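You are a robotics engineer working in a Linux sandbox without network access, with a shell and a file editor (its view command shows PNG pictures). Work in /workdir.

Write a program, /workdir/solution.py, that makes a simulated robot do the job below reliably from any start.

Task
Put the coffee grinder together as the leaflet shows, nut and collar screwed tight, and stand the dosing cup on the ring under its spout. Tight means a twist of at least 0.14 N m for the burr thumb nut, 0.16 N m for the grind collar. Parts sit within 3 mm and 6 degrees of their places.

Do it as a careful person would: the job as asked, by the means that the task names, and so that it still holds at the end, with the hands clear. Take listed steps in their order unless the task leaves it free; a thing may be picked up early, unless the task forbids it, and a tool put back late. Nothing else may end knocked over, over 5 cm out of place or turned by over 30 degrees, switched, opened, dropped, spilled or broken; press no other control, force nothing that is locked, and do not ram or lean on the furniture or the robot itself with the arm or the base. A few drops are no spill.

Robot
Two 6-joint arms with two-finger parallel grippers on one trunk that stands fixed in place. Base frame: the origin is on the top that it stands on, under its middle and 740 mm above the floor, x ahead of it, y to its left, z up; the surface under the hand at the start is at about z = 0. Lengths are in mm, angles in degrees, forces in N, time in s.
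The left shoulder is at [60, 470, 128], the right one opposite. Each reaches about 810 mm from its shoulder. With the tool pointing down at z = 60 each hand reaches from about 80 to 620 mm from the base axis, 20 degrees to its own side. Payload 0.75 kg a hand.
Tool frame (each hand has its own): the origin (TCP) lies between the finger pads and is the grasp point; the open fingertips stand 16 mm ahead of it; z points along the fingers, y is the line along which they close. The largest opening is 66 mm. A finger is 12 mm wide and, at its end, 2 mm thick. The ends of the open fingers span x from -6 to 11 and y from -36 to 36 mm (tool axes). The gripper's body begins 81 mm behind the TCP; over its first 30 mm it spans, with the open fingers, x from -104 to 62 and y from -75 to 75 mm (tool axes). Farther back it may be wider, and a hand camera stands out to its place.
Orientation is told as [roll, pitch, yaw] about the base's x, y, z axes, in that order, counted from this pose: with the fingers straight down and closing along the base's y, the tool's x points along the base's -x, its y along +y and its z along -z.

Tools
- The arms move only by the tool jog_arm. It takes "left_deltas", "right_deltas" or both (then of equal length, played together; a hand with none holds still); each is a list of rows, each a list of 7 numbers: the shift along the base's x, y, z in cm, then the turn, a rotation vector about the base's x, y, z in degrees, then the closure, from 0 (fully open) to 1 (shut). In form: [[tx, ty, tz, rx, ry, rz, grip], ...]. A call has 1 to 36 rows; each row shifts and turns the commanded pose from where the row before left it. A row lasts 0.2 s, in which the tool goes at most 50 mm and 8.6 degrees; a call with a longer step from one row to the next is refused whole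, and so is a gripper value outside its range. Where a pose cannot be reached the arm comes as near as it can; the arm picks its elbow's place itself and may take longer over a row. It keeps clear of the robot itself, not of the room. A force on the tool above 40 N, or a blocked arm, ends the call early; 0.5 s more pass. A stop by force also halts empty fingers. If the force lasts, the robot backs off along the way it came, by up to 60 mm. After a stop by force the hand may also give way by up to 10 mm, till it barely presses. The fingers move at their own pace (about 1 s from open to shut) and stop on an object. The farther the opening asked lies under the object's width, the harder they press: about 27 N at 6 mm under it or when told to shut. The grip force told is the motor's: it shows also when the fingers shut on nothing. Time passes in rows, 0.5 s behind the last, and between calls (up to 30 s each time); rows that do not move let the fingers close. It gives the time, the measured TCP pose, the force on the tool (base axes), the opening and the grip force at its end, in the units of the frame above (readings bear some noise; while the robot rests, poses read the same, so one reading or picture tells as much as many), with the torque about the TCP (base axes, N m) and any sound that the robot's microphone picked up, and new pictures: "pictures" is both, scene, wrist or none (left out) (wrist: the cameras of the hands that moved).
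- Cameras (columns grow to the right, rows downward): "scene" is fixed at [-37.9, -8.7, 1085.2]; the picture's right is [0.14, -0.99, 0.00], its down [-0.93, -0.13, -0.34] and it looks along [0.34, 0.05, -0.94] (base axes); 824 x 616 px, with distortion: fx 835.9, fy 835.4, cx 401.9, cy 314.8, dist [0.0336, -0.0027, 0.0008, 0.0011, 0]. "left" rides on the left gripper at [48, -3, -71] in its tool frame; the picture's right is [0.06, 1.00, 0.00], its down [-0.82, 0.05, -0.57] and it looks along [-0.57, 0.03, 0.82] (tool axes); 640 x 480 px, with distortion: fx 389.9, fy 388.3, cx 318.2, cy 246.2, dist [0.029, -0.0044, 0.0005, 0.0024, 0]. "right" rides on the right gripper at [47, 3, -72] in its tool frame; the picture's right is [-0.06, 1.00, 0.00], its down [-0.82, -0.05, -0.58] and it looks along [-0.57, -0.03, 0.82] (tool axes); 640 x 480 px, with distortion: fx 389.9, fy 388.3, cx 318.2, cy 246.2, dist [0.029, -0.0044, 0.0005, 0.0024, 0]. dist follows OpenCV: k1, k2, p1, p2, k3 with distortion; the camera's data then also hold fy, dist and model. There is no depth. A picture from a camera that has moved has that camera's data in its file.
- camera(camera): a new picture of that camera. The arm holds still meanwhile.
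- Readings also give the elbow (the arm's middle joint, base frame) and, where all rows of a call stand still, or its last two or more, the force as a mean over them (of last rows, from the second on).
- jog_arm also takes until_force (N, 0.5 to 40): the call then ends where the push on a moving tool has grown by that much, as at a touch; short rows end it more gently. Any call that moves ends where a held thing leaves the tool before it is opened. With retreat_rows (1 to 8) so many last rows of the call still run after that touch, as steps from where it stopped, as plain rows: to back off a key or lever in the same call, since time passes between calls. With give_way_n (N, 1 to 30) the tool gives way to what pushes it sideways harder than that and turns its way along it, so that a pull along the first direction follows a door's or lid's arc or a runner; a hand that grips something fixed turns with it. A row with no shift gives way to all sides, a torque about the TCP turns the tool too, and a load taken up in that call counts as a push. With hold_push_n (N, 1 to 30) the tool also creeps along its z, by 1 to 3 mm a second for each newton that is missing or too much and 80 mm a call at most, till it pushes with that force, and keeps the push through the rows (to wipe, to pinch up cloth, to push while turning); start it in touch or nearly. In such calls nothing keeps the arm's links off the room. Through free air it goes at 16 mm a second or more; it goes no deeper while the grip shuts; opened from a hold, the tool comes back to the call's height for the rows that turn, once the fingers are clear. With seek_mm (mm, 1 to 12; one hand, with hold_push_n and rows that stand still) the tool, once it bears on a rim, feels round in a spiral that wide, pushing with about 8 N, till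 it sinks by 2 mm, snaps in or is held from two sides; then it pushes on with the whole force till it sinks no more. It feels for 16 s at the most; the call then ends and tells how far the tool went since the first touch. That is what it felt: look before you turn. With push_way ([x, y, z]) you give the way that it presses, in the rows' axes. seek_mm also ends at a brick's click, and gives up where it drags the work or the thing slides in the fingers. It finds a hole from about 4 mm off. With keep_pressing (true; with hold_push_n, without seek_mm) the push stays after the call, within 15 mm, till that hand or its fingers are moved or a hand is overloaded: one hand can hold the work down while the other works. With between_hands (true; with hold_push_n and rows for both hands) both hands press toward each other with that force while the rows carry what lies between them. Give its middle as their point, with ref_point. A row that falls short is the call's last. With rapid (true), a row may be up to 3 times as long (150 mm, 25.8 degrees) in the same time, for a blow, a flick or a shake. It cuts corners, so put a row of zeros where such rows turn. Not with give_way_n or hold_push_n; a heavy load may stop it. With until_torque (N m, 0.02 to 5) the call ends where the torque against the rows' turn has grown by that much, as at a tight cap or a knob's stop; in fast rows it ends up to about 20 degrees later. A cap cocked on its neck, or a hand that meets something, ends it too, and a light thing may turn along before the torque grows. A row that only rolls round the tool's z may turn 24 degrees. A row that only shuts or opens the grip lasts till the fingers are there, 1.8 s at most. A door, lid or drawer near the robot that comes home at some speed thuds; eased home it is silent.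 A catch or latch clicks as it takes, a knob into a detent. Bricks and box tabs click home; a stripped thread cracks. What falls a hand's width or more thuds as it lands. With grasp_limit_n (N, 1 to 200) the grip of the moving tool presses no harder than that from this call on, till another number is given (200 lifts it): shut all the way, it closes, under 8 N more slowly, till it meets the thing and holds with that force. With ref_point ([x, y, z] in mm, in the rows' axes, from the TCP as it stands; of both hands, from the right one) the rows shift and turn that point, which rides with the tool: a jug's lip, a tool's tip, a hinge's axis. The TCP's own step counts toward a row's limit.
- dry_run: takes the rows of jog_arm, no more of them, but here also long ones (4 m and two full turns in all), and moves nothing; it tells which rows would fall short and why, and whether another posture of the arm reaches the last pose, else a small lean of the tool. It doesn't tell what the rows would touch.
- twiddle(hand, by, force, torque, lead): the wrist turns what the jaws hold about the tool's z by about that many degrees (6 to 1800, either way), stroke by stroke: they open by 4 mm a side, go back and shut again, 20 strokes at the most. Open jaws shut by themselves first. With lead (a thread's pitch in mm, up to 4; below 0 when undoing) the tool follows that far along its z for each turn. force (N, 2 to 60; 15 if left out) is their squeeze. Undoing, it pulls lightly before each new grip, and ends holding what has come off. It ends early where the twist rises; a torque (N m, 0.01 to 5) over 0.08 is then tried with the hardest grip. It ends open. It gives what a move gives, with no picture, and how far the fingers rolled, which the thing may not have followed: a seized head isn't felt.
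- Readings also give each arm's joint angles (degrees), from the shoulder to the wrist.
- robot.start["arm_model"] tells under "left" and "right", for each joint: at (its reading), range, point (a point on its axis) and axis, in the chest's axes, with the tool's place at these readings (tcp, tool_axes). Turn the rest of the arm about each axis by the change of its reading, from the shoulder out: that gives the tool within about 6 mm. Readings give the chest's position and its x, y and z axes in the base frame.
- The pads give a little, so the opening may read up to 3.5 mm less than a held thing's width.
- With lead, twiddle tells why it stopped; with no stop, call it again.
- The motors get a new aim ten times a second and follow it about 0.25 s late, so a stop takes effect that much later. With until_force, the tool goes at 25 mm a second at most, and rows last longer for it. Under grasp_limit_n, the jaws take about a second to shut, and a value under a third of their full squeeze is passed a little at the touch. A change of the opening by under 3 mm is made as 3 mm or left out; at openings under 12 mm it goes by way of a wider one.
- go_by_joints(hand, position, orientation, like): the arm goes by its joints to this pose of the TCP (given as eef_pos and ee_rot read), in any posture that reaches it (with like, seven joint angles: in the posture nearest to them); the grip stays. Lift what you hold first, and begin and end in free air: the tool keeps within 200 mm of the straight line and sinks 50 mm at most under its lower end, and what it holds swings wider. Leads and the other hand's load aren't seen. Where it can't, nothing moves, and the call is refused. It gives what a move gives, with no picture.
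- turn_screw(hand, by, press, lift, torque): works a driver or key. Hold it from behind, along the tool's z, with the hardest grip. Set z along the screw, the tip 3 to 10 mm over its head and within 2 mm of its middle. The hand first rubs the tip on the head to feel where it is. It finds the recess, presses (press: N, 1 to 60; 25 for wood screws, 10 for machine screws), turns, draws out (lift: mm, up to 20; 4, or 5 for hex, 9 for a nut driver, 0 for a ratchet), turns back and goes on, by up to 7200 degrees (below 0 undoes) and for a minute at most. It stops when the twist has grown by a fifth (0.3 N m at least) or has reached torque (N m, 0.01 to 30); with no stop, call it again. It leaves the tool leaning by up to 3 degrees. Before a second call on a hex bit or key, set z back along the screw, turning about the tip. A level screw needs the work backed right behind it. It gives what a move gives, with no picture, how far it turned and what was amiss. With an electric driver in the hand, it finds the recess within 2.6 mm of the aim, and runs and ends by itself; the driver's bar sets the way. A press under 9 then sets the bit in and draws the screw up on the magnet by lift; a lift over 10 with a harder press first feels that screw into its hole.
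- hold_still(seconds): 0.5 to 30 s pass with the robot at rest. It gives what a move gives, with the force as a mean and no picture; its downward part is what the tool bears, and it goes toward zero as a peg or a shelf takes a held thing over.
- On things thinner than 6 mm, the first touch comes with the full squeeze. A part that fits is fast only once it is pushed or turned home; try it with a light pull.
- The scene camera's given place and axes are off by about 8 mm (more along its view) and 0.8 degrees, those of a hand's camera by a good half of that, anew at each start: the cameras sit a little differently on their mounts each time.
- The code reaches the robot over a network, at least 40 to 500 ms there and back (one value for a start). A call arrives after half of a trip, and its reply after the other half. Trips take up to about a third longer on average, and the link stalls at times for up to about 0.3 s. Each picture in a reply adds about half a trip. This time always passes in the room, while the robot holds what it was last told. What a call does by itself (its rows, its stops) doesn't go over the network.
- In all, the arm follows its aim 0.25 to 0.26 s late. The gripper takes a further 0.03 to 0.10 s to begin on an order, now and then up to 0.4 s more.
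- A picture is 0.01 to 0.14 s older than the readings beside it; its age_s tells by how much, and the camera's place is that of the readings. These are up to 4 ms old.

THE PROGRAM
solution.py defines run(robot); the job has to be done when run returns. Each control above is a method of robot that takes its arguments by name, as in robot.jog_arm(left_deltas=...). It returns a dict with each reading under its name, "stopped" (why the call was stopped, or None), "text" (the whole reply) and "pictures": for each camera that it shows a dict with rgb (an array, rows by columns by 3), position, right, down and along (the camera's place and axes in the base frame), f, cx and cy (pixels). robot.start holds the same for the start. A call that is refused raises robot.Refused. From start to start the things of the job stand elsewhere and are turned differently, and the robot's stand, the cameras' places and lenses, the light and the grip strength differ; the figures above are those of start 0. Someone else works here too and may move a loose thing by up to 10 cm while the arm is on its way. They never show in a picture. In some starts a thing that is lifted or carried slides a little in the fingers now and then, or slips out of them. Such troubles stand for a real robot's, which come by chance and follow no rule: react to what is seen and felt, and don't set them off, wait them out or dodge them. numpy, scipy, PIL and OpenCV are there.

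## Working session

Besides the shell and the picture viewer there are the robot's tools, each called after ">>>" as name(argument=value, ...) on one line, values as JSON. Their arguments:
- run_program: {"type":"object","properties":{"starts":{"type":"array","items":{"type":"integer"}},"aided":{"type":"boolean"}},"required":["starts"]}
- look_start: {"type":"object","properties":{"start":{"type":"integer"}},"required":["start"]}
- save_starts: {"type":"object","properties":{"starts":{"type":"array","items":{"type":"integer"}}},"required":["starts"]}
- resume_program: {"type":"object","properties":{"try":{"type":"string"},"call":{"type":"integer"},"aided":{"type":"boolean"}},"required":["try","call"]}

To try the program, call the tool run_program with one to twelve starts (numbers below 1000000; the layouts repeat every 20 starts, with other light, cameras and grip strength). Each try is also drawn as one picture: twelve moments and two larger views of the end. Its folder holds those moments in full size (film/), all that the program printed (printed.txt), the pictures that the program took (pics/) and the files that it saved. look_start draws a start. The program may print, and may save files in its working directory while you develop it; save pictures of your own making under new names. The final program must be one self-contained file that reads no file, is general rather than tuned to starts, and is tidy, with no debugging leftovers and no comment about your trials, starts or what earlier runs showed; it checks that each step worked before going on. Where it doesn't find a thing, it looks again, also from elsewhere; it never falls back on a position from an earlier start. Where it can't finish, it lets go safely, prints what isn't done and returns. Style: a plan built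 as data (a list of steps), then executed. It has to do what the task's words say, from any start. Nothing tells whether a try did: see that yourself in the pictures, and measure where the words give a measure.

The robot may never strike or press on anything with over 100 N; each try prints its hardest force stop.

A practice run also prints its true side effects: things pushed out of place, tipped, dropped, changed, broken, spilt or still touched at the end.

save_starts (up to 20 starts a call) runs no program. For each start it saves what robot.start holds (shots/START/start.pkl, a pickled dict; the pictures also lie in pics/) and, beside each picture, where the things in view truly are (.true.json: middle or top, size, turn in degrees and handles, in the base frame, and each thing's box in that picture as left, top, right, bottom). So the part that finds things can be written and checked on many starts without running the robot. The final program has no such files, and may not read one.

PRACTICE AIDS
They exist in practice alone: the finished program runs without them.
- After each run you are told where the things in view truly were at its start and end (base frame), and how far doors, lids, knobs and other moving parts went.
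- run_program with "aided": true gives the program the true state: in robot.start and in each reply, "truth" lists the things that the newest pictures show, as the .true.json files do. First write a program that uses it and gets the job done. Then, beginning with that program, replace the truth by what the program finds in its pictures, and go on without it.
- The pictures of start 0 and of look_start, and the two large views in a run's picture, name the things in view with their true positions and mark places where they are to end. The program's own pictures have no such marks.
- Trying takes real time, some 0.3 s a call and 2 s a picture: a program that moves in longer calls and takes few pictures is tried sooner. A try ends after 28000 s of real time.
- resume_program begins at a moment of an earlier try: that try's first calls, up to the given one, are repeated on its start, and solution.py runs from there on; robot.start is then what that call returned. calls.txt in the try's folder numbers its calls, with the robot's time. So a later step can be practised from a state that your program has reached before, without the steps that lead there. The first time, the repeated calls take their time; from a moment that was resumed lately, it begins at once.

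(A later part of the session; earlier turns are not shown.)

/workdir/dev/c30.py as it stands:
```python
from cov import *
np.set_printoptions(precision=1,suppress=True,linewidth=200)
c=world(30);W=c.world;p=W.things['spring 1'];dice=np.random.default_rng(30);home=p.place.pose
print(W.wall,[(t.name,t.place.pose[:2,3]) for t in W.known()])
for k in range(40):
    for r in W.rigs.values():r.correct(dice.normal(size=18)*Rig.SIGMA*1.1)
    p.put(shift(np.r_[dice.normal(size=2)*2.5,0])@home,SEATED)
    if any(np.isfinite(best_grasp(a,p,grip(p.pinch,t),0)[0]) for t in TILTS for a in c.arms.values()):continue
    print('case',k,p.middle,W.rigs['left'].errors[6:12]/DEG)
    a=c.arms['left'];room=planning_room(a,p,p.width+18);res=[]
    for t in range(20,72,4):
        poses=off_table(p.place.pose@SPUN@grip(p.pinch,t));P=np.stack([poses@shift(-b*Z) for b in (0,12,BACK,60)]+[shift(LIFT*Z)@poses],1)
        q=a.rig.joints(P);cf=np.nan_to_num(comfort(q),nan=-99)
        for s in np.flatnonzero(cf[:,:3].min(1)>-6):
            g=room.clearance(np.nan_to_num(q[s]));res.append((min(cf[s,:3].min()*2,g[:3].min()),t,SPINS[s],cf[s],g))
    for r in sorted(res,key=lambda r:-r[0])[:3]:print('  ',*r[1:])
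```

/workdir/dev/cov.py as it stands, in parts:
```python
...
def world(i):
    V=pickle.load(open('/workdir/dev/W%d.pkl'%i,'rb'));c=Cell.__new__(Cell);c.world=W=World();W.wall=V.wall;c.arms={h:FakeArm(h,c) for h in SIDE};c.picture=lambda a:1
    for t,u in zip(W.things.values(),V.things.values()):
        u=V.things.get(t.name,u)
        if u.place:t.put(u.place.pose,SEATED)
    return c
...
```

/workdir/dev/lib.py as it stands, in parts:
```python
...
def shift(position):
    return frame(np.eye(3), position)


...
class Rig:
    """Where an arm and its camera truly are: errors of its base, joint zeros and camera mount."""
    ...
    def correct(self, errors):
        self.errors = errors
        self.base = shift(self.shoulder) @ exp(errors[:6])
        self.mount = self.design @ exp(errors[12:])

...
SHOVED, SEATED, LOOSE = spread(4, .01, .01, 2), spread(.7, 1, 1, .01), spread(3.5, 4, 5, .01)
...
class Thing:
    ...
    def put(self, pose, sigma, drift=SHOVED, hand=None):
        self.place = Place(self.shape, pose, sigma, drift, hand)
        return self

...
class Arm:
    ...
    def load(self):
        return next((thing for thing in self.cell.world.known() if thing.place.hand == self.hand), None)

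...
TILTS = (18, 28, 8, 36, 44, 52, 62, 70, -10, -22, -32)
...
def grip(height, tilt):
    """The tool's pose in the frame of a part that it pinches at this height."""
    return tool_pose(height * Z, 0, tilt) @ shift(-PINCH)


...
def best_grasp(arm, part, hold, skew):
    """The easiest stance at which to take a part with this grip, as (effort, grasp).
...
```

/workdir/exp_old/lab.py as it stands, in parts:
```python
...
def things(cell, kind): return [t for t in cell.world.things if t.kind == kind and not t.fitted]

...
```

```bash
cd /workdir; sed -n 330,620p src/70_skills.py; cat src/80_plan.py
```

```text
    arm.travel(arm.joints(course.tool(course.way[0])))
    shown = check_hold(arm, part, grinder)[:1]
    target = apply(grinder.place.pose, (course.way[0] + foot) / 2)
    heading = bearing(target - arm.other.rig.shoulder)
    to_closing_line = (bearing(arm.tool[:3, 1]) - heading + 90) % 180 - 90
    arm.other.set_opening(FULL_OPENING)
    shown += view(arm.other, [grinder, part], target, 220, heading + to_closing_line / 2, 35)[:1]
    arm.other.rest()
    if not any(shown):
        forget(grinder, target)
        raise Trouble("the grinder is not where it was")
    course.glide(foot, 1.5, 2)
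    check_hold(arm, part, grinder)
    note("  lined up", course.foot, shown, truth(cell, part))


def feel_in(course):
    """Lets the robot feel for the opening that the part stands on."""
    arm = course.arm
    arm.play([arm.aim] * 10, hold_push_n=8, seek_mm=5, push_way=[0, 0, -1])
    arm.aim, arm.anchored = arm.lead(arm.q, 0), False
    note("   seek ->", course.foot, [l for l in arm.cell.reply["text"].split("\n") if not l.startswith(("left", "right", "chest", "t:"))])


def lower(cell, course, seat):
    """Works a part down into its seat. Where it stalls it is rubbed about, and at last the robot feels for the way."""
    arm, part, depth, stalls = course.arm, course.part, seat.foot[2], 0
    deep_enough = depth + np.clip((seat.rim - depth) / 3, 2.5, 5)
    line_up(cell, course, seat.at(seat.mouth + 7))
    course.glide(seat.at(seat.rim + 2.5), .45, 1)
    while (height := course.foot[2]) > (deep_enough if stalls else depth + 1) and stalls < 5:
        target = max(height - 7, depth - 3)
        if stalls:
            course.rub(seat.at(target - stalls), .7 * stalls)
        else:
            course.press(seat.at(target))
        if course.foot[2] > max((height + target) / 2, depth + 1):
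            stalls += 1
            check_hold(arm, part)
    if course.foot[2] > deep_enough:
        feel_in(course)
    check_hold(arm, part)
    jostle(cell.world.grinder)
    note("  lowered", course.foot, stalls, truth(cell, part))
    if course.foot[2] > deep_enough:
        arm.snags.append(arm.q)
        arm.rise(course.way[0][2] - course.foot[2])
        raise Trouble(f"the {part.name} does not go in")


def glances(arm, things, target):
    """Looks at things from where the hand is, then from other sides; yields what each picture shows."""
    yield arm.cell.look(arm, *things)
    for each, turned in product((arm, arm.other), (45, -45)):
        each.other.rest()
        each.set_opening(FULL_OPENING)
        yield view(each, things, target, 170, bearing(target - each.rig.shoulder) + turned, 25)


def confirm(cell, arm, part, foot):
    """Checks that a part sits at its place, and counts it to the grinder from then on."""
    grinder = cell.world.grinder
    part.put(grinder.place.pose @ shift(foot), SEATED, None if isinstance(part.shape, Coil) else LOOSE)
    arm.set_opening(FULL_OPENING)
    seen = False
    for _, shown in glances(arm, [grinder, part], part.middle):
        placed, seen = inv(grinder.place.pose) @ part.place.pose, seen or shown
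        note("  confirm", part.name, shown, placed[:3, 3] - foot, between(placed[:3, 2], Z), truth(cell, part))
        if shown and norm(placed[:3, 3] - foot) < 2.8 and between(placed[:3, 2], Z) < 6:
            grinder.shape.add(part.shape, foot)
            del cell.world.things[part.name]
            return
    if not seen:
        forget(part, part.middle)
    raise Trouble(f"the {part.name} does not sit right")


def insert(cell, part, seat):
    course = fetch(cell, part, seat.goals(cell.world.grinder))
    lower(cell, course, seat)
    let_go(course.arm, part)
    confirm(cell, course.arm, part, seat.foot)


# ---------------------------------------------------------------- screwing

@dataclass
class Thread:
    """A thread on the grinder's axis, whose last turns are made in steps split this finely.

    It is tight once, in so many grips, the twist has been up by rise (N m) over so many steps.
    """
    start: Seat
    end: float
    pitch: float
    split: int
    rise: float
    steps: int
    grips: int


FIRST_TURN, MOST_RISE = 96, .27


def start_thread(cell, part, thread):
    """Sets a part on its thread, gives it a first turn and pulls to see that it has caught."""
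    seat = thread.start
    course = fetch(cell, part, seat.goals(cell.world.grinder, FIRST_TURN))
    arm = course.arm
    if seat.rim - seat.foot[2] > 3:
        lower(cell, course, seat)
    else:
        line_up(cell, course, seat.at(seat.mouth + 7))
        course.glide(seat.at(seat.rim + 2.5), .45, 1)
        course.press(seat.foot - 3 * Z)
        course.rub(seat.foot - 3 * Z, 1.2)
    arm.anchor()
    foot = course.foot
    arm.push([arm.joints(course.tool(foot - 3 * Z, angle)) for angle in range(6, FIRST_TURN + 1, 6)])
    note("   turned", course.foot, arm.opening)
    course.spin -= FIRST_TURN
    course.press(course.foot + 10 * Z)
    jostle(cell.world.grinder)
    check_hold(arm, part)
    note("   pulled", course.foot, truth(cell, part))
    if course.foot[2] > seat.foot[2] + 3.5:
        arm.rise(course.way[0][2] - course.foot[2])
        raise Trouble(f"the {part.name} has not caught its thread")
    let_go(arm, part)
    part.put(cell.world.grinder.place.pose @ shift(seat.foot), SEATED, LOOSE)


def height_on_axis(cell, part):
    """How high a part sits on the grinder's axis; infinite if it is elsewhere."""
    if not part.place or part.place.hand:
        return np.inf
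    placed = inv(cell.world.grinder.place.pose) @ part.place.pose
    return placed[2, 3] if norm(placed[:2, 3]) < 4 and between(placed[:3, 2], Z) < 12 else np.inf


def take_up(cell, part, thread, stroke):
    """Takes a new grip on a part that is on its thread, at the start of a stroke."""
    arm, grinder = stroke.arm, cell.world.grinder
    jostle(grinder)
    part.put(grinder.place.pose @ shift(stroke.height * Z), SEATED, LOOSE)
    shown = cell.look(arm, grinder, part)[1]
    note("   ", truth(cell, part))
    if shown is not False and height_on_axis(cell, part) < thread.start.rim + 2:
        stroke.height = max(height_on_axis(cell, part), thread.end)
        arm.settle(stroke.tool(stroke.spins[0]), PINCH, .8, 1.2)
        arm.set_opening(0, grasp_limit_n=part.squeeze)
        if arm.grips(part):
            return
    arm.set_opening(part.width + 10)
    raise Trouble(f"the {part.name} is not on its thread")


def bites(stroke, thread, usual, rises, split):
    """Turns step by step, and stops where the twist has risen over its usual values."""
    for twist, easy in zip(stroke.twists(split), np.repeat(usual, split)):
        rises.append(twist - easy)
        if rises[-1] > MOST_RISE or sum(rises[-thread.steps:]) > thread.rise * thread.steps:
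            note("  BITE", np.array(rises[-thread.steps:]))
            rises.clear()
            return True
    note("  rises", np.array(rises[-len(usual) * split:]))
    return False


def tighten(cell, part, thread):
    """Turns a part down its thread, stroke by stroke, until it is tight."""
    stroke = best_stroke(cell, part, height_on_axis(cell, part), thread.end)
    arm, first, last = stroke.arm, *stroke.spins[[0, -1]]
    note("STROKE", arm.hand, between(stroke.grip[:3, 2], -Z), first - last)
    arm.other.rest()
    arm.set_opening(part.width + 10)
    arm.approach(stroke.tool(first))
    cell.look(arm, cell.world.grinder, part)
    arm.glide(stroke.tool(first))
    easy, rises, tight, sink = [list(stroke.twists())], [], 0, thread.pitch * (first - last) / 360
    for _ in range(int(2 * (stroke.height - thread.end) / sink) + 10):
        arm.move(stroke.postures(stroke.spin, first))
        take_up(cell, part, thread, stroke)
        left, usual = stroke.height - thread.end, np.median(easy, axis=0)
        if left < sink + 1.5:
            tight += bites(stroke, thread, usual, rises, thread.split) and left < sink + 1
        elif len(easy) > 2:
            arm.push(stroke.postures(first, last), 20)
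        elif not bites(stroke, thread, usual, rises, 1):
            easy.append(usual + rises[-len(usual):])
        note("  stroke", stroke.height, apply(inv(cell.world.grinder.place.pose) @ arm.tool, PINCH), arm.opening, arm.reading("gripper_force"), truth(cell, part))
        arm.set_opening(part.width + 10)
        if tight >= thread.grips and left < 1:
            jostle(cell.world.grinder)
            arm.glide(arm.tool @ shift(-BACK * Z))
            confirm(cell, arm, part, thread.end * Z)
            return
        stroke.height = max(stroke.height - sink, thread.end)
    raise Trouble(f"the {part.name} does not come tight")


def look_over(cell, part):
    """Measures the grinder anew, which may have slid, and then a part that should sit on its axis."""
    grinder = cell.world.grinder
    grinder.put(grinder.place.pose, 1.5 * SHOVED)
    measure_grinder(cell)
    part.put(grinder.place.pose @ shift(part.place.pose[2, 3] * Z), SEATED, LOOSE)
    if not any(shown for _, shown in glances(cell.arms["right"], [grinder, part], part.middle)):
        forget(part, part.middle)


def screw_on(cell, part, thread):
    if part.place and not part.place.hand and part.middle[2] > Grinder.FLOOR:
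        look_over(cell, part)
    if height_on_axis(cell, part) > thread.start.rim + 2:
        start_thread(cell, part, thread)
    tighten(cell, part, thread)


# ---------------------------------------------------------------- the cup

def cup_goals(cell, cup):
    """The ways in under the spout that are clear for the cup."""
    grinder, room = cell.world.grinder, planning_room(cell.arms["left"], cup, FULL_OPENING)
    over, ways = Grinder.RING + 5 * Z, []
    for side in (-Y, X, -X, unit(X - Y), unit(-X - Y)):
        way = np.array([over + 55 * side + 30 * Z, over + 55 * side, over + 28 * side, over, Grinder.RING])
        if room.distance(apply(grinder.place.pose, way[:3, None] + cup.shape.skin)).min() > 3:
            ways.append(way)
    return [Goal(grinder, way) for way in ways]


def off_ring(cell, cup):
    """How far the cup stands from the middle of the ring; infinite if it is not let go or not on the map."""
    if not (cup.left_by and cup.place) or cup.place.hand:
        return np.inf
    return norm((inv(cell.world.grinder.place.pose) @ cup.place.pose)[:2, 3] - Grinder.RING[:2])


def bring_cup(cell, cup):
    course = fetch(cell, cup, cup_goals(cell, cup))
    line_up(cell, course, course.way[1])
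    course.glide(course.way[-2], 1, 1.5)
    check_hold(course.arm, cup, cell.world.grinder)
    return course


def retake_cup(cell, cup):
    """Grips the cup just as it was let go, so that the errors of the arm cancel when it is shifted."""
    arm, q = cup.left_by
    pose = shift(-Z) @ arm.rig.tool(q)
    arm.other.rest()
    arm.set_opening(cup.width + 7)
    arm.approach(pose)
    arm.glide(pose @ shift(-10 * Z))
    arm.settle(pose, PINCH, .7, 1)
    arm.set_opening(0, grasp_limit_n=cup.squeeze)
    if not arm.grips(cup):
        arm.set_opening(cup.width + 7)
        arm.withdraw()
        rule_out(cup)
        raise Trouble("the cup is not where it was")
    cup.hold(arm.hand, inv(arm.tool) @ cup.place.pose, .6, 1)
    note("  retaken", arm.opening, truth(cell, cup))
    arm.rise(3.5)
    return Course(arm, cup, cell.world.grinder, None, 0)


def stand_cup(cell, cup):
    """Stands the cup on the ring and measures it against the ring from several sides. A new try shifts it."""
    grinder = cell.world.grinder
    course = retake_cup(cell, cup) if off_ring(cell, cup) < 15 else bring_cup(cell, cup)
    course.glide(Grinder.RING + 1.6 * Z, .45, .9)
    note("  settled", course.foot - Grinder.RING)
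    let_go(course.arm, cup, pressing=False)
    jostle(grinder)
    cup.put(grinder.place.pose @ shift(Grinder.RING), spread(3, .5, .2, .01), None)
    course.arm.set_opening(FULL_OPENING)
    sightings = 0
    for _, shown in glances(course.arm, [grinder, cup], cup.middle):
        note("  cup seen", _, shown, (inv(grinder.place.pose) @ cup.place.pose)[:3, 3] - Grinder.RING, truth(cell, cup))
        if (sightings := sightings + bool(shown)) == 3:
            break
    if not sightings:
        forget(cup, cup.middle)
    if off_ring(cell, cup) > 1.6:
        raise Trouble("the cup does not stand in the middle of the ring")


# ---------------------------------------------------------------- the plan

@dataclass
class Step:
    task: str
    skill: object
    part: str = None
    details: tuple = ()


def pocket(index):
    return Seat(Grinder.POCKETS[index] + Grinder.POCKET_FLOOR * Z, Grinder.SEAT, Grinder.SEAT)


NUT_THREAD = Thread(Seat(168.3 * Z, Grinder.SHAFT_TOP, Grinder.SHAFT_TOP), end=161, pitch=1.25,
                    split=2, rise=.075, steps=9, grips=3)
COLLAR_THREAD = Thread(Seat(141.5 * Z, Grinder.SEAT, 176), end=137, pitch=1.5, split=3, rise=.19, steps=3, grips=2)

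PLAN = [
    Step("calibrate the cameras", wake),
    Step("find the grinder and its parts", take_stock),
    Step("put the first spring into its pocket", insert, "spring 1", (pocket(0),)),
    Step("put the second spring into its pocket", insert, "spring 2", (pocket(1),)),
    Step("put the third spring into its pocket", insert, "spring 3", (pocket(2),)),
    Step("slide the cone burr onto the shaft", insert, "cone burr",
         (Seat(Grinder.FLOOR * Z, Grinder.SHAFT_TOP, Grinder.SHAFT_TOP),)),
    Step("screw the thumb nut tight on the shaft", screw_on, "thumb nut", (NUT_THREAD,)),
    Step("set the ring burr on the springs", insert, "ring burr", (Seat(139 * Z, Grinder.SEAT, 176),)),
    Step("screw the collar tight over the ring burr", screw_on, "collar", (COLLAR_THREAD,)),
    Step("put the hopper into the collar", insert, "hopper", (Seat(176.6 * Z, 188.5, 188.5),)),
    Step("put the lid on the hopper", insert, "lid", (Seat(237.4 * Z, 244.5, 244.5),)),
    Step("stand the cup on the ring under the spout", stand_cup, "cup"),
]


def perform(cell, step, tries=9):
    """Carries out a step, with new tries after mishaps; returns the last trouble, or None."""
    part = [cell.world.things[step.part]] if step.part else []
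    for attempt in range(tries):
        try:
            note("==", step.task, "t", cell.reply["t"])
            regain(cell)
            for arm in cell.arms.values():
                if arm.load and (arm.load not in part or attempt % 3 == 2):
                    set_down(arm, arm.load)
            if part:
                recover_place(cell, cell.world.grinder)
            step.skill(cell, *part, *step.details)
            return None
        except MISHAPS as trouble:
            note("TROUBLE", trouble, "" if isinstance(trouble, Trouble) else traceback.format_exc())
            last = trouble
    return last


def clear_hands(cell):
    """Sets down whatever is still held, and takes both arms to rest."""
    regain(cell)
    for arm in cell.arms.values():
        with suppress(*MISHAPS):
            if arm.load:
                set_down(arm, arm.load)
        with suppress(*MISHAPS):
            arm.rest()


def run(robot):
    cell = Cell(robot)
    for number, step in enumerate(PLAN):
        trouble = perform(cell, step)
        if trouble:
            print(f"Not done, as {trouble}: " + "; ".join(step.task for step in PLAN[number:]))
            break
    else:
        print("The grinder is assembled and the cup stands under its spout.")
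    clear_hands(cell)
```

```bash
cd /workdir; cat src/50_motion.py; cat dev/cov.py
```

```text
# ---------------------------------------------------------------- keeping clear

FULL_OPENING, LIFT, BACK = 66, 45, 32
GRIPPER_BODY = np.array([*product((-32, -2, 28), (-75, -50, -25, 0, 25, 50, 75), (-81, -108)),
                         *product((-106, -80, -55), (-23, 0, 23), (-99, -145)),
                         *product((42, 62), (-10, 10), (-72, -102))], float)
CUBE = np.array(list(product((-1, 1), repeat=3)))


def finger_points(opening):
    fingers = Fingers(opening)
    sections = [fingers.corners(side, depth) for side in (1, -1)
                for depth in (0, 4, 8, 13, 19, 26, 34, 43, 53, 65, 80)]
    return np.vstack(sections + [(corners + np.roll(corners, 1, 0)) / 2 for corners in sections])


def limb_balls(frames):
    """Centres and radii of balls that cover an arm up to its gripper."""
    shoulder, elbow, wrist, tool = (frames[i][..., None, :3, 3] for i in (0, 2, 3, 5))
    share = np.linspace(0, 1, 7)[1:, None]
    centres = [shoulder + (elbow - shoulder) * share, elbow + (wrist - elbow) * share,
               wrist + (tool - wrist) * share[:2]]
    return np.concatenate(centres, -2), np.r_[[55] * 6, [45] * 8]


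ARM_FOOT = Turned([(0, 0), (110, 0), (110, 20), (72, 20), (72, 85), (56, 85), (56, 160), (0, 160)], [], [])
PEDESTAL = Turned([(0, 0), (52, 0), (52, 52), (46, 52), (46, 80), (32, 80), (32, 112), (0, 112)], [], [])
FIXTURES = [(PEDESTAL, np.eye(4)), (Box([0, 0, 400], [18, 18, 400], 18), shift(100 * Z) @ turn(Y, -25))]
FIXTURES += [(shape, shift([60, 470 * side, 0])) for side in SIDE.values()
             for shape in (ARM_FOOT, Box([-130, 0, 35], [75, 75, 35], 5))]


class Room:
    """Distances from one arm, with its load, to all else that is known."""

    def __init__(self, world, hand, joints, opening, ignore=()):
        self.rig, self.wall = world.rigs[hand], world.wall
        things = world.known(*ignore)
        load = [apply(t.place.pose, t.shape.skin) for t in things if t.place.hand == hand]
        self.points = np.vstack([GRIPPER_BODY, finger_points(opening)] + load)
        self.padding = 5. * (np.arange(len(self.points)) < len(GRIPPER_BODY))
        self.solids = FIXTURES + [(t.shape, world.pose(t.place, joints)) for t in things if t.place.hand != hand]
        other = opposite(hand)
        frames = world.rigs[other].frames(joints[other])
        centres, radii = limb_balls(frames)
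        self.balls = np.vstack([centres, apply(frames[-1], [(-50, 0, -100), (0, 0, -100), (0, 0, -25)])])
        self.radii = np.r_[radii, 85, 95, 60]

    def distance(self, points):
        """From points to the wall and to the things on the table."""
        gap = self.wall - points[..., 0]
        squares = (points * points).sum(-1)
        for shape, pose in self.solids:
            centre = apply(pose, shape.centre)
            near = squares - 2 * points @ centre + centre @ centre < (shape.radius + 90) ** 2
            if near.any():
                gap[near] = np.minimum(gap[near], shape.distance(apply(inv(pose), points[near])))
        return gap

    def clearance(self, postures):
        frames = self.rig.frames(np.atleast_2d(postures))
        tool, hand = frames[-1], len(self.points)
        centres, sizes = limb_balls(frames)
        points = self.points @ tool[:, :3, :3].swapaxes(1, 2) + tool[:, None, :3, 3]
        points, radii = np.concatenate([points, centres[:, 3:]], 1), np.r_[self.padding, sizes[3:]]
        gap = np.minimum(points[..., 2], self.distance(points))
        few = np.r_[:len(GRIPPER_BODY):2, len(GRIPPER_BODY):hand:11, hand:len(radii)]
        gap[:, few] = np.minimum(gap[:, few], (norm(points[:, few, None] - self.balls) - self.radii).min(-1))
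        upper_arm = norm(points[:, few[few < hand], None] - centres[:, None, :5]).min(-1) - 45
        off_axis = norm(frames[3][:, :2, 3] - self.rig.shoulder[:2]) - 40
        return np.min([(gap - radii).min(1), upper_arm.min(1), off_axis], axis=0).clip(max=50)

    def passable(self, a, b, margin):
        count = 2 + int(abs(b - a) @ (550, 550, 450, 220, 220, 110) / max(margin, 8))
        return self.clearance(np.linspace(a, b, count)).min() >= margin

    def route(self, start, goal, margin=25):
        """Postures that lead from start to goal, found by growing a tree from each end."""
        margin = min(margin, self.clearance([start, goal]).min() - 3)
        dice, trees = np.random.default_rng(0), ([[start]], [[goal]])
        raised = np.array([0, -25, -10, 0, 0, 0]) * DEG
        if self.passable(start, goal, margin):
            return [goal]
        for attempt in range(300):
            middle = start + (goal - start) * dice.random() + raised * dice.random()
            via = np.clip(middle + dice.normal(size=6) * min(5 + attempt, 35) * DEG, *JOINT_RANGE)
            if self.clearance(via)[0] < 30:
                continue
            links = []
            for tree in trees:
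                nearest = sorted(tree, key=lambda path: len(path) + norm(path[-1] - via))[:3]
                links.append(next((path for path in nearest if self.passable(path[-1], via, margin)), None))
                if links[-1]:
                    tree.append(links[-1] + [via])
            if all(links):
                return links[0][1:] + [via] + links[1][::-1]
        raise Trouble("no free way for the arm")


def opposite(hand):
    return "left" if hand == "right" else "right"


# ---------------------------------------------------------------- moving an arm

RESTING = {hand: np.array([-15 * side, -32, 103, 0, 109, 0]) * DEG for hand, side in SIDE.items()}


class Arm:
    """One arm. Its joints stick: each comes to rest short of its aim, by an amount that is learnt."""

    def __init__(self, hand, cell):
        self.hand, self.cell, self.rig = hand, cell, cell.world.rigs[hand]
        self.closure, self.snags, self.signs = 0., [], np.where([1, 0, 0, 1, 0, 1], -SIDE[hand], 1)
        self.lag = np.c_[[0, -.15, -.4, 0, 0, 0], [.15, .53, .38, .14, .24, .17]] * DEG
        self.lag_doubt = np.tile(np.diag([.3, .06]) ** 2 * DEG ** 2, (6, 1, 1))
        self.aim, self.anchored = self.lead(self.q, 0), False

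    def reading(self, name):
        return self.cell.reply[f"{self.hand}_{name}"]

    @property
    def q(self):
        """The joint angles. The tool's pose tells them more finely, except when the arm is stretched out."""
        rotation = Rotation.from_euler("xyz", self.reading("ee_rot"), degrees=True).as_matrix()
        fine = posture(frame(rotation * (-1, 1, -1), self.reading("eef_pos") - self.rig.shoulder))
        coarse = np.delete(self.reading("joint angles"), 2) * self.signs * DEG
        return fine if abs(fine - coarse).max() < 2 * DEG else coarse

    @property
    def tool(self):
        return self.rig.tool(self.q)

    @property
    def opening(self):
        return self.reading("width")

    @property
    def other(self):
        return self.cell.arms[opposite(self.hand)]

    @property
    def load(self):
        return next((thing for thing in self.cell.world.known() if thing.place.hand == self.hand), None)

    def grips(self, part):
        return -4 < self.opening - part.width < 2

    def joints(self, pose):
        q = self.rig.joints(pose)
        if not np.isfinite(q).all():
            raise Trouble(f"the {self.hand} arm cannot reach that far")
        return q

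    def rows(self, aims, pace):
        """Rows of jog_arm through these aims, and the aim after each."""
        rows, after, last = [], [], self.aim
        for aim in aims:
            count = 1
            while True:
                steps = np.linspace(last, aim, count + 1)
                poses = chain(steps)[-1]
                shifts = np.diff(poses[:, :3, 3], axis=0)
                turns = Rotation.from_matrix(poses[1:, :3, :3] @ poses[:-1, :3, :3].swapaxes(1, 2)).as_rotvec() / DEG
                excess = max(norm(shifts).max() / pace, norm(turns).max() / 8.4)
                if excess <= 1:
                    break
                count = max(count + 1, int(count * excess))
            rows += np.c_[shifts / 10, turns, np.full(count, self.closure)].tolist()
            after += list(steps[1:])
            last = aim
        return rows, after

    def play(self, aims, pace=45, **options):
        """Moves the aim through these postures; returns why the robot stopped early, or None."""
        rows, after = self.rows(aims, pace)
        for first in range(0, len(rows), 36):
            reply = self.cell.call("jog_arm", **{self.hand + "_deltas": rows[first:first + 36]}, **options)
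            self.aim = after[first:first + 36][-1]
            if reply["stopped"] or "out of reach" in reply["text"]:
                note("  STOP", self.hand, reply["stopped"], [l for l in reply["text"].split("\n") if not l.startswith(("left_", "right_", "chest", "t:"))])
                self.aim, self.anchored = self.q, False
                return reply["stopped"] or "out of reach"
        return None

    def command(self, aim):
        """Goes to an aim by the joints, so that the rows count from a known pose."""
        pose = chain(aim)[-1]
        orientation = Rotation.from_matrix(pose[:3, :3] * (-1, 1, -1)).as_euler("xyz", degrees=True)
        with suppress(Trouble):
            self.cell.call("go_by_joints", hand=self.hand, position=(pose[:3, 3] + self.rig.shoulder).tolist(),
                           orientation=orientation.tolist(), like=np.insert(aim * self.signs / DEG, 2, 0).tolist())
            self.aim, self.anchored = aim, True

    def anchor(self):
        if not self.anchored:
            self.command(self.aim)

    def lag_at(self, q):
        """Each joint's sag and its slack to either side; the shoulder's grow with the arm's weight on it."""
        lag = self.lag.copy()
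        lag[1] += (6.7 * np.sin(q[1] + .2) + 4 * np.sin(q[1] + q[2])) * np.array([-.15, .07]) * DEG
        return lag

    def lead(self, q, heading):
        """The aim at which the joints come to rest at q when they move this way."""
        sag, slack = self.lag_at(q).T
        return q + sag + slack * np.sign(heading)

    def learn(self, before, travelled):
        q = self.q
        for joint, (moved, miss) in enumerate(zip(q - before, self.aim - self.lead(q, q - before))):
            doubt = self.lag_doubt[joint]
            doubt[0, 0] += (.005 * travelled) ** 2 + (.07 * DEG) ** 2
            if abs(moved) > .5 * DEG:
                way = np.array([1, np.sign(moved)])
                gain = doubt @ way / (way @ doubt @ way + (.2 * DEG) ** 2)
                self.lag[joint] += gain * miss
                doubt -= np.outer(gain, way @ doubt)
        off, slack = self.aim - self.lead(q, 0), self.lag_at(q)[:, 1] + .1 * DEG
        self.lag[:, 0] += off - np.clip(off, -slack, slack)

    def push(self, path, pace=4):
        """Aims along these postures; the soft joints give way to whatever the hand meets."""
        headings = np.diff([self.q, *path], axis=0)
        aims = [self.lead(q, heading * (abs(heading) > .06 * DEG)) for q, heading in zip(path, headings)]
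        stopped = self.play(aims + aims[-1:], pace)
        if stopped:
            self.snags.append(path[-1])
            raise Trouble(f"the {self.hand} arm stopped: {stopped}")

    def move(self, path, pace=45):
        """Moves through free air along these postures."""
        before = [self.q, *path]
        self.push(path, pace)
        if self.anchored:
            self.learn(before[-2], abs(path[-1] - before[0]).max())

    def line(self, pose):
        """Postures that take the tool straight to a pose."""
        start = self.tool
        way = log(inv(start) @ pose)
        count = 1 + int(norm(way[:3]) / 20 + norm(way[3:]) / (10 * DEG))
        return [self.joints(start @ exp(way * share)) for share in np.linspace(0, 1, count + 1)[1:]]

    def glide(self, pose, pace=8):
        self.move(self.line(pose), pace)

    def settle(self, pose, point, across=.5, along=1.2, tries=12):
        """Corrects the pose until a point of the tool frame is where it should be, or something is in the way."""
        self.anchor()
        goal, lag, in_vain = apply(pose, point), self.lag.copy(), 0
        for attempt in range(tries):
            tool = self.tool
            miss = apply(tool, point) - goal
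            level = abs(miss[2]) < along * (1 + attempt / 8)
            aligned = norm(log(inv(tool) @ pose)[3:]) < (1 + attempt / 4) * DEG
            if level and aligned and norm(miss[:2]) < across * (1 + attempt / 12):
                break
            if in_vain > 6.5:
                note("   BLOCKED", miss)
                self.lag = lag
                self.push([self.q])
                break
            wanted = frame((tool if aligned else pose)[:3, :3], 0)
            self.move([self.joints(shift(goal + level * miss[2] * Z - apply(wanted, point)) @ wanted)], pace=10)
            moved = norm(apply(self.tool, point) - apply(tool, point))
            in_vain = in_vain + norm(miss) if moved < .35 * norm(miss) else 0
        note("   settle", attempt, apply(self.tool, point) - goal)
        if norm(apply(self.tool, point) - goal) > 2 + 2 * along:
            self.snags.append(self.q)
            raise Trouble(f"the {self.hand} hand does not get to the spot")

    def room(self):
        return Room(self.cell.world, self.hand, self.cell.joints, self.opening)

    def withdraw(self):
        """Backs the hand out of a tight spot, the way along which it gains the most room."""
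        for _ in range(3):
            room, tool = self.room(), self.tool
            best, goal = room.clearance(self.q)[0], None
            if best >= 20:
                return
            sideways = [turn(Z, yaw)[:3, 0] for yaw in range(0, 360, 45)]
            for way in [Z, -tool[:3, 2], *(unit(Z + side) for side in sideways), *sideways]:
                path = self.rig.joints(np.array([shift(way * step) @ tool for step in (2, 5, 9, 14, 21, 30)]))
                if comfort(path).min() > -5:
                    gaps = room.clearance(path)
                    if (merit := gaps.min() + .1 * (gaps[-1] - gaps.min()) + way[2]) > best:
                        best, goal = merit, shift(30 * way) @ tool
            if goal is None:
                return
            self.glide(goal)

    def travel(self, goal):
        self.withdraw()
        self.anchor()
        self.move(self.room().route(self.q, goal))

    def approach(self, pose):
        """Brings the hand to just behind a pose, the last stretch along its fingers."""
        near = pose @ shift(-BACK * Z)
        farther = [q for back in (28, 14) if comfort(q := self.rig.joints(near @ shift(-back * Z))) >= 0]
        self.travel(farther[0] if farther else self.joints(near))
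        self.glide(near)

    def rise(self, height):
        self.glide(shift(height * Z) @ self.tool, 10)

    def rest(self):
        if abs(self.q - RESTING[self.hand]).max() > 3 * DEG:
            self.travel(RESTING[self.hand])

    def set_opening(self, opening, **options):
        closure = float(np.clip(1 - opening / FULL_OPENING, 0, 1))
        if closure != self.closure or options:
            self.closure = closure
            self.play([self.aim] * 2, **options)


class Cell:
    """The robot with its latest readings, and what is known of the things around it."""

    def __init__(self, robot):
        self.robot, self.reply, self.world = robot, robot.start, World()
        self.arms = {hand: Arm(hand, self) for hand in SIDE}

    def call(self, tool, **arguments):
        try:
            self.reply = {**self.reply, "stopped": None, **getattr(self.robot, tool)(**arguments)}
        except self.robot.Refused as refusal:
            note("  REFUSED", tool, refusal)
            raise Trouble(f"{tool} was refused: {refusal}") from refusal
        return self.reply

    @property
    def joints(self):
        return {hand: arm.q for hand, arm in self.arms.items()}

    def snapshot(self, arm):
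        arm.play([arm.aim], pictures="wrist")
        return Picture(self.reply["pictures"][arm.hand], arm.hand, self.joints)

    def picture(self, arm):
        """A new picture from an arm's camera, with the robot's own parts left out."""
        picture = self.snapshot(arm)
        view = inv(self.world.camera(picture))
        for each in self.arms.values():
            for hull in Fingers(each.opening).hulls():
                picture.hide(picture.free, apply(view @ each.tool, hull), 4)
            for centre in limb_balls(each.rig.frames(each.q))[0][:9 if each is arm else None]:
                picture.hide(picture.free, apply(view, centre + 32 * CUBE), 4)
        picture.hide(picture.free, apply(view @ arm.other.tool, GRIPPER_BODY), 4)
        return picture

    def look(self, arm, *things):
        """Takes a picture and corrects the map by it; tells for each thing whether it shows."""
        picture = self.picture(arm)
        return [self.world.follow(picture, thing) for thing in things]
"offline: can a part that was moved by up to 10 cm be confirmed, scouted and fetched?"
import os;os.environ['OMP_NUM_THREADS']='1'
import sys,pickle,time;sys.path.insert(0,'/workdir/dev')
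import lib_cov as L
from lib_cov import *
L.note=lambda *a:None
class FakeArm(Arm):
    q=property(lambda s:RESTING[s.hand]);opening=66
    def travel(s,q):pass
def world(i):
    V=pickle.load(open('/workdir/dev/W%d.pkl'%i,'rb'));c=Cell.__new__(Cell);c.world=W=World();W.wall=V.wall;c.arms={h:FakeArm(h,c) for h in SIDE};c.picture=lambda a:1
    for t,u in zip(W.things.values(),V.things.values()):
        u=V.things.get(t.name,u)
        if u.place:t.put(u.place.pose,SEATED)
    return c
def goals(c,st,p):
    G=c.world.grinder
    return cup_goals(c,p) if st.skill is stand_cup else st.details[0].goals(G) if st.skill is insert else st.details[0].start.goals(G,FIRST_TURN)
def trial(c,st,p):
    n=len(pictures_around(c,p.middle,190+p.shape.radius));how=0
    for how,some in enumerate((goals(c,st,p),*table_goals(c.world,p))):
        g=choose_grasp(c,p,some)
        if g:break
    else:return 'NOGRASP near %s'%[(o.name,round(float(norm(o.middle-p.middle)))) for o in neighbours(c.world,p,110)]
    arm,pose=g.arm,g.on(p);yaw,tilt=bearing(pose[:3,1])-90,max(np.arcsin(pose[2,0])/-DEG,0);side=np.sign((bearing(p.middle-arm.rig.shoulder)-yaw+180)%360-179.9)
    v=[viewpoint(arm,p.middle,d+p.width/2,y,t) is not None for d,y,t in((190,yaw+55*side,tilt),(160,yaw,tilt))]
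    return ('FEWVIEWS %d '%n if n<2 else '')+('NOSCOUT ' if not any(v) else '')+('via%d'%how if how>1 else '')
def one(i):
    c=world(i);W=c.world;dice=np.random.default_rng(i);out=[];N=0
    for st in PLAN[2:]:
        p=W.things[st.part];home=p.place.pose
        for a in dice.uniform(0,72)+np.arange(0,360,72):
            pose=shift(95*turn(Z,a)[:3,0])@home;skin=apply(pose,p.shape.skin)
            if min(s.distance(apply(inv(w),skin)).min() for s,w in solids(W,p))<20 or pose[0,3]<W.wall-TABLE_DEPTH+60 or pose[0,3]>W.wall-60 or abs(pose[1,3])>600:continue
            p.put(pose,SEATED);r=trial(c,st,p);N+=1
            if r:out.append('  %s (%d,%d) reach %d wall %d: %s'%(p.name,*pose[:2,3],min(norm(p.middle-g.shoulder) for g in W.rigs.values()),W.wall-pose[0,3],r))
        if st.skill is not stand_cup:
            d=st.details[0];W.grinder.shape.add(p.shape,d.foot if st.skill is insert else d.end*Z);del W.things[p.name]
    return '\n'.join(['%d: %d trials'%(i,N)]+out)
if __name__=='__main__':
    from multiprocessing import Pool
    for l in Pool(2).imap(one,[int(a) for a in sys.argv[1:]] or range(20,40)):print(l,flush=True)
```

```bash
cd /workdir; python3 build.py; cp dev/lib.py dev/lib_cov.py; cd dev; timeout 500 python3 c30.py; grep -n "def comfort" -A14 ../src/10_geometry.py
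```

```text
780 [('grinder', array([392.5,  45.2])), ('leaflet', array([565.6, 364. ])), ('ring burr', array([401.8, 467.4])), ('collar', array([510.9, -87. ])), ('lid', array([ 340.4, -158.1])), ('spring block', array([422.5, 270.5])), ('hopper', array([ 194. , -180.1])), ('cup', array([ 368.9, -341. ])), ('thumb nut', array([475.9, 243. ])), ('cone burr', array([179.7,  93.1])), ('spring 1', array([543.2,  59.7])), ('spring 2', array([392.5, -60. ])), ('spring 3', array([350.4, 163.9]))]
case 3 [541.3  64.2  12.8] [ 0.   0.3 -2.8  6.8  0.8 -3. ]
   32 252 [7.7 8.8 9.  7.6 1.9] [ 7.9 15.7 10.2  7.4 30.6]
   36 248 [ 4.7  4.6  3.8  1.3 -3.8] [ 8.4 10.7  9.2 -5.1 28.3]
   28 252 [ 5.3  5.2  4.5  2.1 -5. ] [ 3.5 11.1 19.8 16.6 36.2]
case 8 [543.4  63.2  12.8] [-0.8  0.6  0.2  0.2 -1.5 -1. ]
   32 256 [ 6.6  7.2  7.7  7.5 -0.8] [ 4.8 11.9  6.6  6.4 27.1]
   36 252 [ 3.8  4.2  4.5  3.9 -4. ] [11.7 12.4  2.8 -1.2 23.4]
   28 256 [  1.5   1.9   2.    1.  -10.3] [ 2.2  8.7 16.1 16.  33.6]
case 25 [539.8  57.4  12.8] [-0.9 -1.5 -0.8 -2.1  4.  -1.4]
   36 256 [ 1.8  2.9  4.   4.4 -8.1] [ 3.  10.4  3.7  3.5 26.3]
   40 260 [ 7.1  8.7 11.  13.9  8.6] [ 2.3  0.2  0.9  1.2 18.3]
   36 260 [ 6.   7.5  9.8 12.6  3.1] [-1.3  5.5  6.   6.3 24.9]
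case 32 [540.4  58.4  12.8] [ 0.3  0.2 -0.4  0.5 -1.   1.8]
   36 260 [ 6.   7.5  9.4 10.2 -0.4] [-0.4  6.4  5.4  5.7 23.9]
   40 260 [ 7.3  8.7 11.  13.7  5.8] [ 3.3 -0.9  0.4  0.7 17.3]
   40 264 [10.2 11.8 14.2 17.3 12.3] [-1.7  0.4 -0.7  7.2 19.6]
138:def comfort(q):
139-    """By how many degrees a posture keeps within the joints' ranges; NaN if it is out of reach."""
140-    return np.minimum(q - JOINT_RANGE[0], JOINT_RANGE[1] - q).min(-1) / DEG
141-
142-
143-class Rig:
144-    """Where an arm and its camera truly are: errors of its base, joint zeros and camera mount."""
145-    SIGMA = np.r_[spread(5, 4, .6, .6), np.array([.8, .8, 1.2, 3, 2.5, 2]) * DEG, spread(4, 8, 1, 1)]
146-
147-    def __init__(self, hand):
148-        side = SIDE[hand]
149-        self.shoulder = np.array([60, 470 * side, 127.9])
150-        along, right = unit(np.array([-.574, .035 * side, .818])), np.array([.06 * side, .998, 0])
151-        down = unit(np.cross(along, right))
152-        self.design = frame(np.c_[np.cross(down, along), down, along], [47.5, -2.9 * side, -72])
```

```bash
cd /workdir; sed -n 95,140p src/10_geometry.py; python3 - <<'E'
import pickle
s=pickle.load(open('shots/0/start.pkl','rb'))
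for j in s['arm_model']['left']['joints'] if 'joints' in s['arm_model']['left'] else s['arm_model']['left'].items():print(j)
E
```

```text
def tool_pose(position, yaw, tilt):
    """Fingers down, then tipped about their closing line to point towards the yaw."""
    return shift(position) @ turn(Z, yaw) @ turn(Y, 180 - tilt)


# ---------------------------------------------------------------- kinematics

SIDE = {"left": 1, "right": -1}
UPPER_ARM, FOREARM, HAND = np.array([59.5, 0, 300]), 300, 199.8
JOINT_AXES = (2, 1, 1, 2, 1, 2)
JOINT_STEPS = (0 * Z, 0 * Z, UPPER_ARM, FOREARM * Z, 0 * Z, HAND * Z)
JOINT_RANGE = np.array([[-150, -85, 30, -130, 15, -165], [150, 66, 160, 130, 122, 165]]) * DEG


def chain(q):
    """The frames of the joints, from the shoulder, for one or many postures."""
    q = np.asarray(q)
    frames, T = [], np.eye(4)
    for joint, (axis, step) in enumerate(zip(JOINT_AXES[:q.shape[-1]], JOINT_STEPS)):
        M = np.tile(shift(step), q.shape[:-1] + (1, 1))
        i, j = (axis + 1) % 3, (axis + 2) % 3
        M[..., i, i] = M[..., j, j] = np.cos(q[..., joint])
        M[..., j, i] = np.sin(q[..., joint])
        M[..., i, j] = -M[..., j, i]
        T = T @ M
        frames.append(T)
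    return frames


def posture(T):
    """The elbow-up joint angles for one or many tool poses seen from the shoulder; NaN if out of reach."""
    x, y, z = np.moveaxis(T[..., :3, 3] - HAND * T[..., :3, 2], -1, 0)
    upper, crook = norm(UPPER_ARM), np.arctan2(UPPER_ARM[0], UPPER_ARM[2])
    cosine = (x * x + y * y + z * z - upper ** 2 - FOREARM ** 2) / (2 * upper * FOREARM)
    bend = np.arccos(np.where(abs(cosine) <= 1, cosine, np.nan))
    lift = np.arctan2(np.hypot(x, y), z) - crook - np.arctan2(FOREARM * np.sin(bend), upper + FOREARM * cosine)
    arm = [np.arctan2(y, x), lift, bend + crook]
    M = chain(np.stack(arm, -1))[-1].swapaxes(-1, -2) @ T
    wrist = [np.arctan2(M[..., 1, 2], M[..., 0, 2]), np.arccos(np.clip(M[..., 2, 2], -1, 1)),
             np.arctan2(M[..., 2, 1], -M[..., 2, 0])]
    return np.stack(arm + wrist, -1)


def comfort(q):
    """By how many degrees a posture keeps within the joints' ranges; NaN if it is out of reach."""
    return np.minimum(q - JOINT_RANGE[0], JOINT_RANGE[1] - q).min(-1) / DEG
('at', [60.9, 22.69, 0.0, 50.6, 0.02, 107.39, 60.85])
('range', [[-175.0, 175.0], [-104.0, 70.0], [0.0, 0.0], [2.0, 178.0], [-175.0, 175.0], [-105.0, 126.0], [-175.0, 175.0]])
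('point', [[60.0, 470.0, -48.0], [60.0, 470.0, 0.0], [60.0, 470.0, 0.0], [143.0, 320.9, 253.9], [236.2, 153.5, 311.4], [282.7, 69.8, 340.1], [282.1, 70.9, 235.4]])
('axis', [[0.0, 0.0, -1.0], [0.8738, 0.4864, 0.0], [0.0, 0.0, 0.0], [0.8738, 0.4864, 0.0], [-0.4658, 0.8369, -0.2875], [0.8738, 0.4863, -0.0004], [0.0061, -0.0102, 0.9999]])
('slides', [False, False, False, False, False, False, False])
('tcp', [281.6, 71.9, 140.4])
('tool_axes', [[-1.0, 0.0001, 0.0053], [0.0001, 0.9999, 0.0102], [-0.0053, 0.0102, -0.9999]])
```

```bash
cd /workdir/dev; cat > c31.py <<'E'
from cov import *
c=world(30);W=c.world;p=W.things['spring 1'];dice=np.random.default_rng(31);home=p.place.pose
A=TILTS;B=TILTS+(32,40,48,57);C=tuple(range(22,60,2))
def ok(t,lift):
    L.LIFT=lift
    a=c.arms['left']
    return np.isfinite(best_grasp(a,p,grip(p.pinch,t),0)[0]) or np.isfinite(best_grasp(c.arms['right'],p,grip(p.pinch,t),0)[0])
res=[]
for k in range(100):
    for r in W.rigs.values():r.correct(dice.normal(size=18)*Rig.SIGMA*1.1)
    p.put(shift(np.r_[dice.normal(size=2)*2.5,0])@home,SEATED)
    res.append([any(ok(t,l) for t in T) for l in (45,30) for T in (A,B,C)])
print(100-np.sum(res,0))
E
time python3 c31.py
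```

```text
[19 11  8 12  7  5]
real	1m10.808s
user	1m10.732s
sys	0m0.060s
```

```bash
cd /workdir; grep -n "Thing(" src/*.py | head -20; sed -n 1,75p src/40_world.py
```

```text
src/40_world.py:60:        Thing("grinder", Grinder(), [red]),
src/40_world.py:61:        Thing("leaflet", Leaflet(), [white]),
src/40_world.py:62:        Thing("ring burr", RING, [blue], pinch=25.5, width=57.5),
src/40_world.py:63:        Thing("collar", COLLAR, [black], pinch=44.5, width=57.5),
src/40_world.py:64:        Thing("lid", LID, [oak], pinch=19, width=17.7),
src/40_world.py:65:        Thing("spring block", Box([0, 0, 8], [75, 22, 8], 1), [pine]),
src/40_world.py:66:        Thing("hopper", HOPPER, [amber], pinch=56, width=57.5, squeeze=15),
src/40_world.py:67:        Thing("cup", CUP, [steel], pinch=42, width=54, squeeze=15),
src/40_world.py:68:        Thing("thumb nut", NUT, [brass], pinch=8.5, width=19.9),
src/40_world.py:69:        Thing("cone burr", CONE, [steel, dim], pinch=26, width=17.7),
src/40_world.py:70:        *(Thing(f"spring {number}", SPRING, [steel], pinch=20, width=9.6) for number in (1, 2, 3)),
src/60_planning.py:163:    return Goal(Thing("table", None, []).put(pose, None), np.outer((LIFT, 6, 1.5), pose[2, :3]))


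# ---------------------------------------------------------------- the map

SHOVED, SEATED, LOOSE = spread(4, .01, .01, 2), spread(.7, 1, 1, .01), spread(3.5, 4, 5, .01)


class Place:
    """One stay of a thing: its pose in the world, or in the tool frame of the hand that holds it.

    sigma tells how well the pose was known at first, and drift how the thing may stray from it later.
    """

    def __init__(self, shape, pose, sigma, drift=SHOVED, hand=None):
        self.shape, self.pose, self.expected = shape, pose, pose
        self.sigma, self.drift, self.hand, self.likeness = sigma, drift, hand, None


@dataclass(eq=False)
class Thing:
    """A thing with its colours; a part also has the height and width at which it is pinched."""
    name: str
    shape: object
    colours: list
    pinch: float = 0
    width: float = 0
    squeeze: float = 200
    place: Place = None
    last_spot: np.ndarray = field(default_factory=lambda: np.zeros(3))
    taken_from: np.ndarray = None
    left_by: tuple = None
    misses: tuple = ()
    reviews: int = 0

    @property
    def middle(self):
        return apply(self.place.pose, self.shape.centre)

    def put(self, pose, sigma, drift=SHOVED, hand=None):
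        self.place = Place(self.shape, pose, sigma, drift, hand)
        return self

    def hold(self, hand, pose, shift_sigma, pivot_sigma):
        self.put(pose, np.array([shift_sigma, .25, shift_sigma, .6 * DEG, pivot_sigma * DEG, 1e-4]), None, hand)


def inventory():
    """The things, in the order in which they are sought. A colour bounds brightness, greenness and warmth."""
    red = (-2, 1), (-1, -.24), (.1, 1)
    white = (.15, 1), (-.16, -.05), (-.02, .12)
    pine = (-.2, 1), (-.15, -.02), (.13, .32)
    blue = (-2, 1), (-.3, .05), (-1, -.14)
    black = (-3, -.55), (-.2, -.01), (-.07, .07)
    oak = (-.6, 1), (-.15, -.01), (.17, .4)
    amber = (-1.1, -.25), (-.15, .01), (.08, .32)
    brass = (-1, 1), (.02, .4), (.2, .7)
    steel = (-.9, 1), (-.2, -.05), (-.06, .06)
    dim = (-2, -.22), (-.2, .04), (-.06, .06)
    return [
        Thing("grinder", Grinder(), [red]),
        Thing("leaflet", Leaflet(), [white]),
        Thing("ring burr", RING, [blue], pinch=25.5, width=57.5),
        Thing("collar", COLLAR, [black], pinch=44.5, width=57.5),
        Thing("lid", LID, [oak], pinch=19, width=17.7),
        Thing("spring block", Box([0, 0, 8], [75, 22, 8], 1), [pine]),
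        Thing("hopper", HOPPER, [amber], pinch=56, width=57.5, squeeze=15),
        Thing("cup", CUP, [steel], pinch=42, width=54, squeeze=15),
        Thing("thumb nut", NUT, [brass], pinch=8.5, width=19.9),
        Thing("cone burr", CONE, [steel, dim], pinch=26, width=17.7),
        *(Thing(f"spring {number}", SPRING, [steel], pinch=20, width=9.6) for number in (1, 2, 3)),
    ]


@dataclass
class Sight:
```

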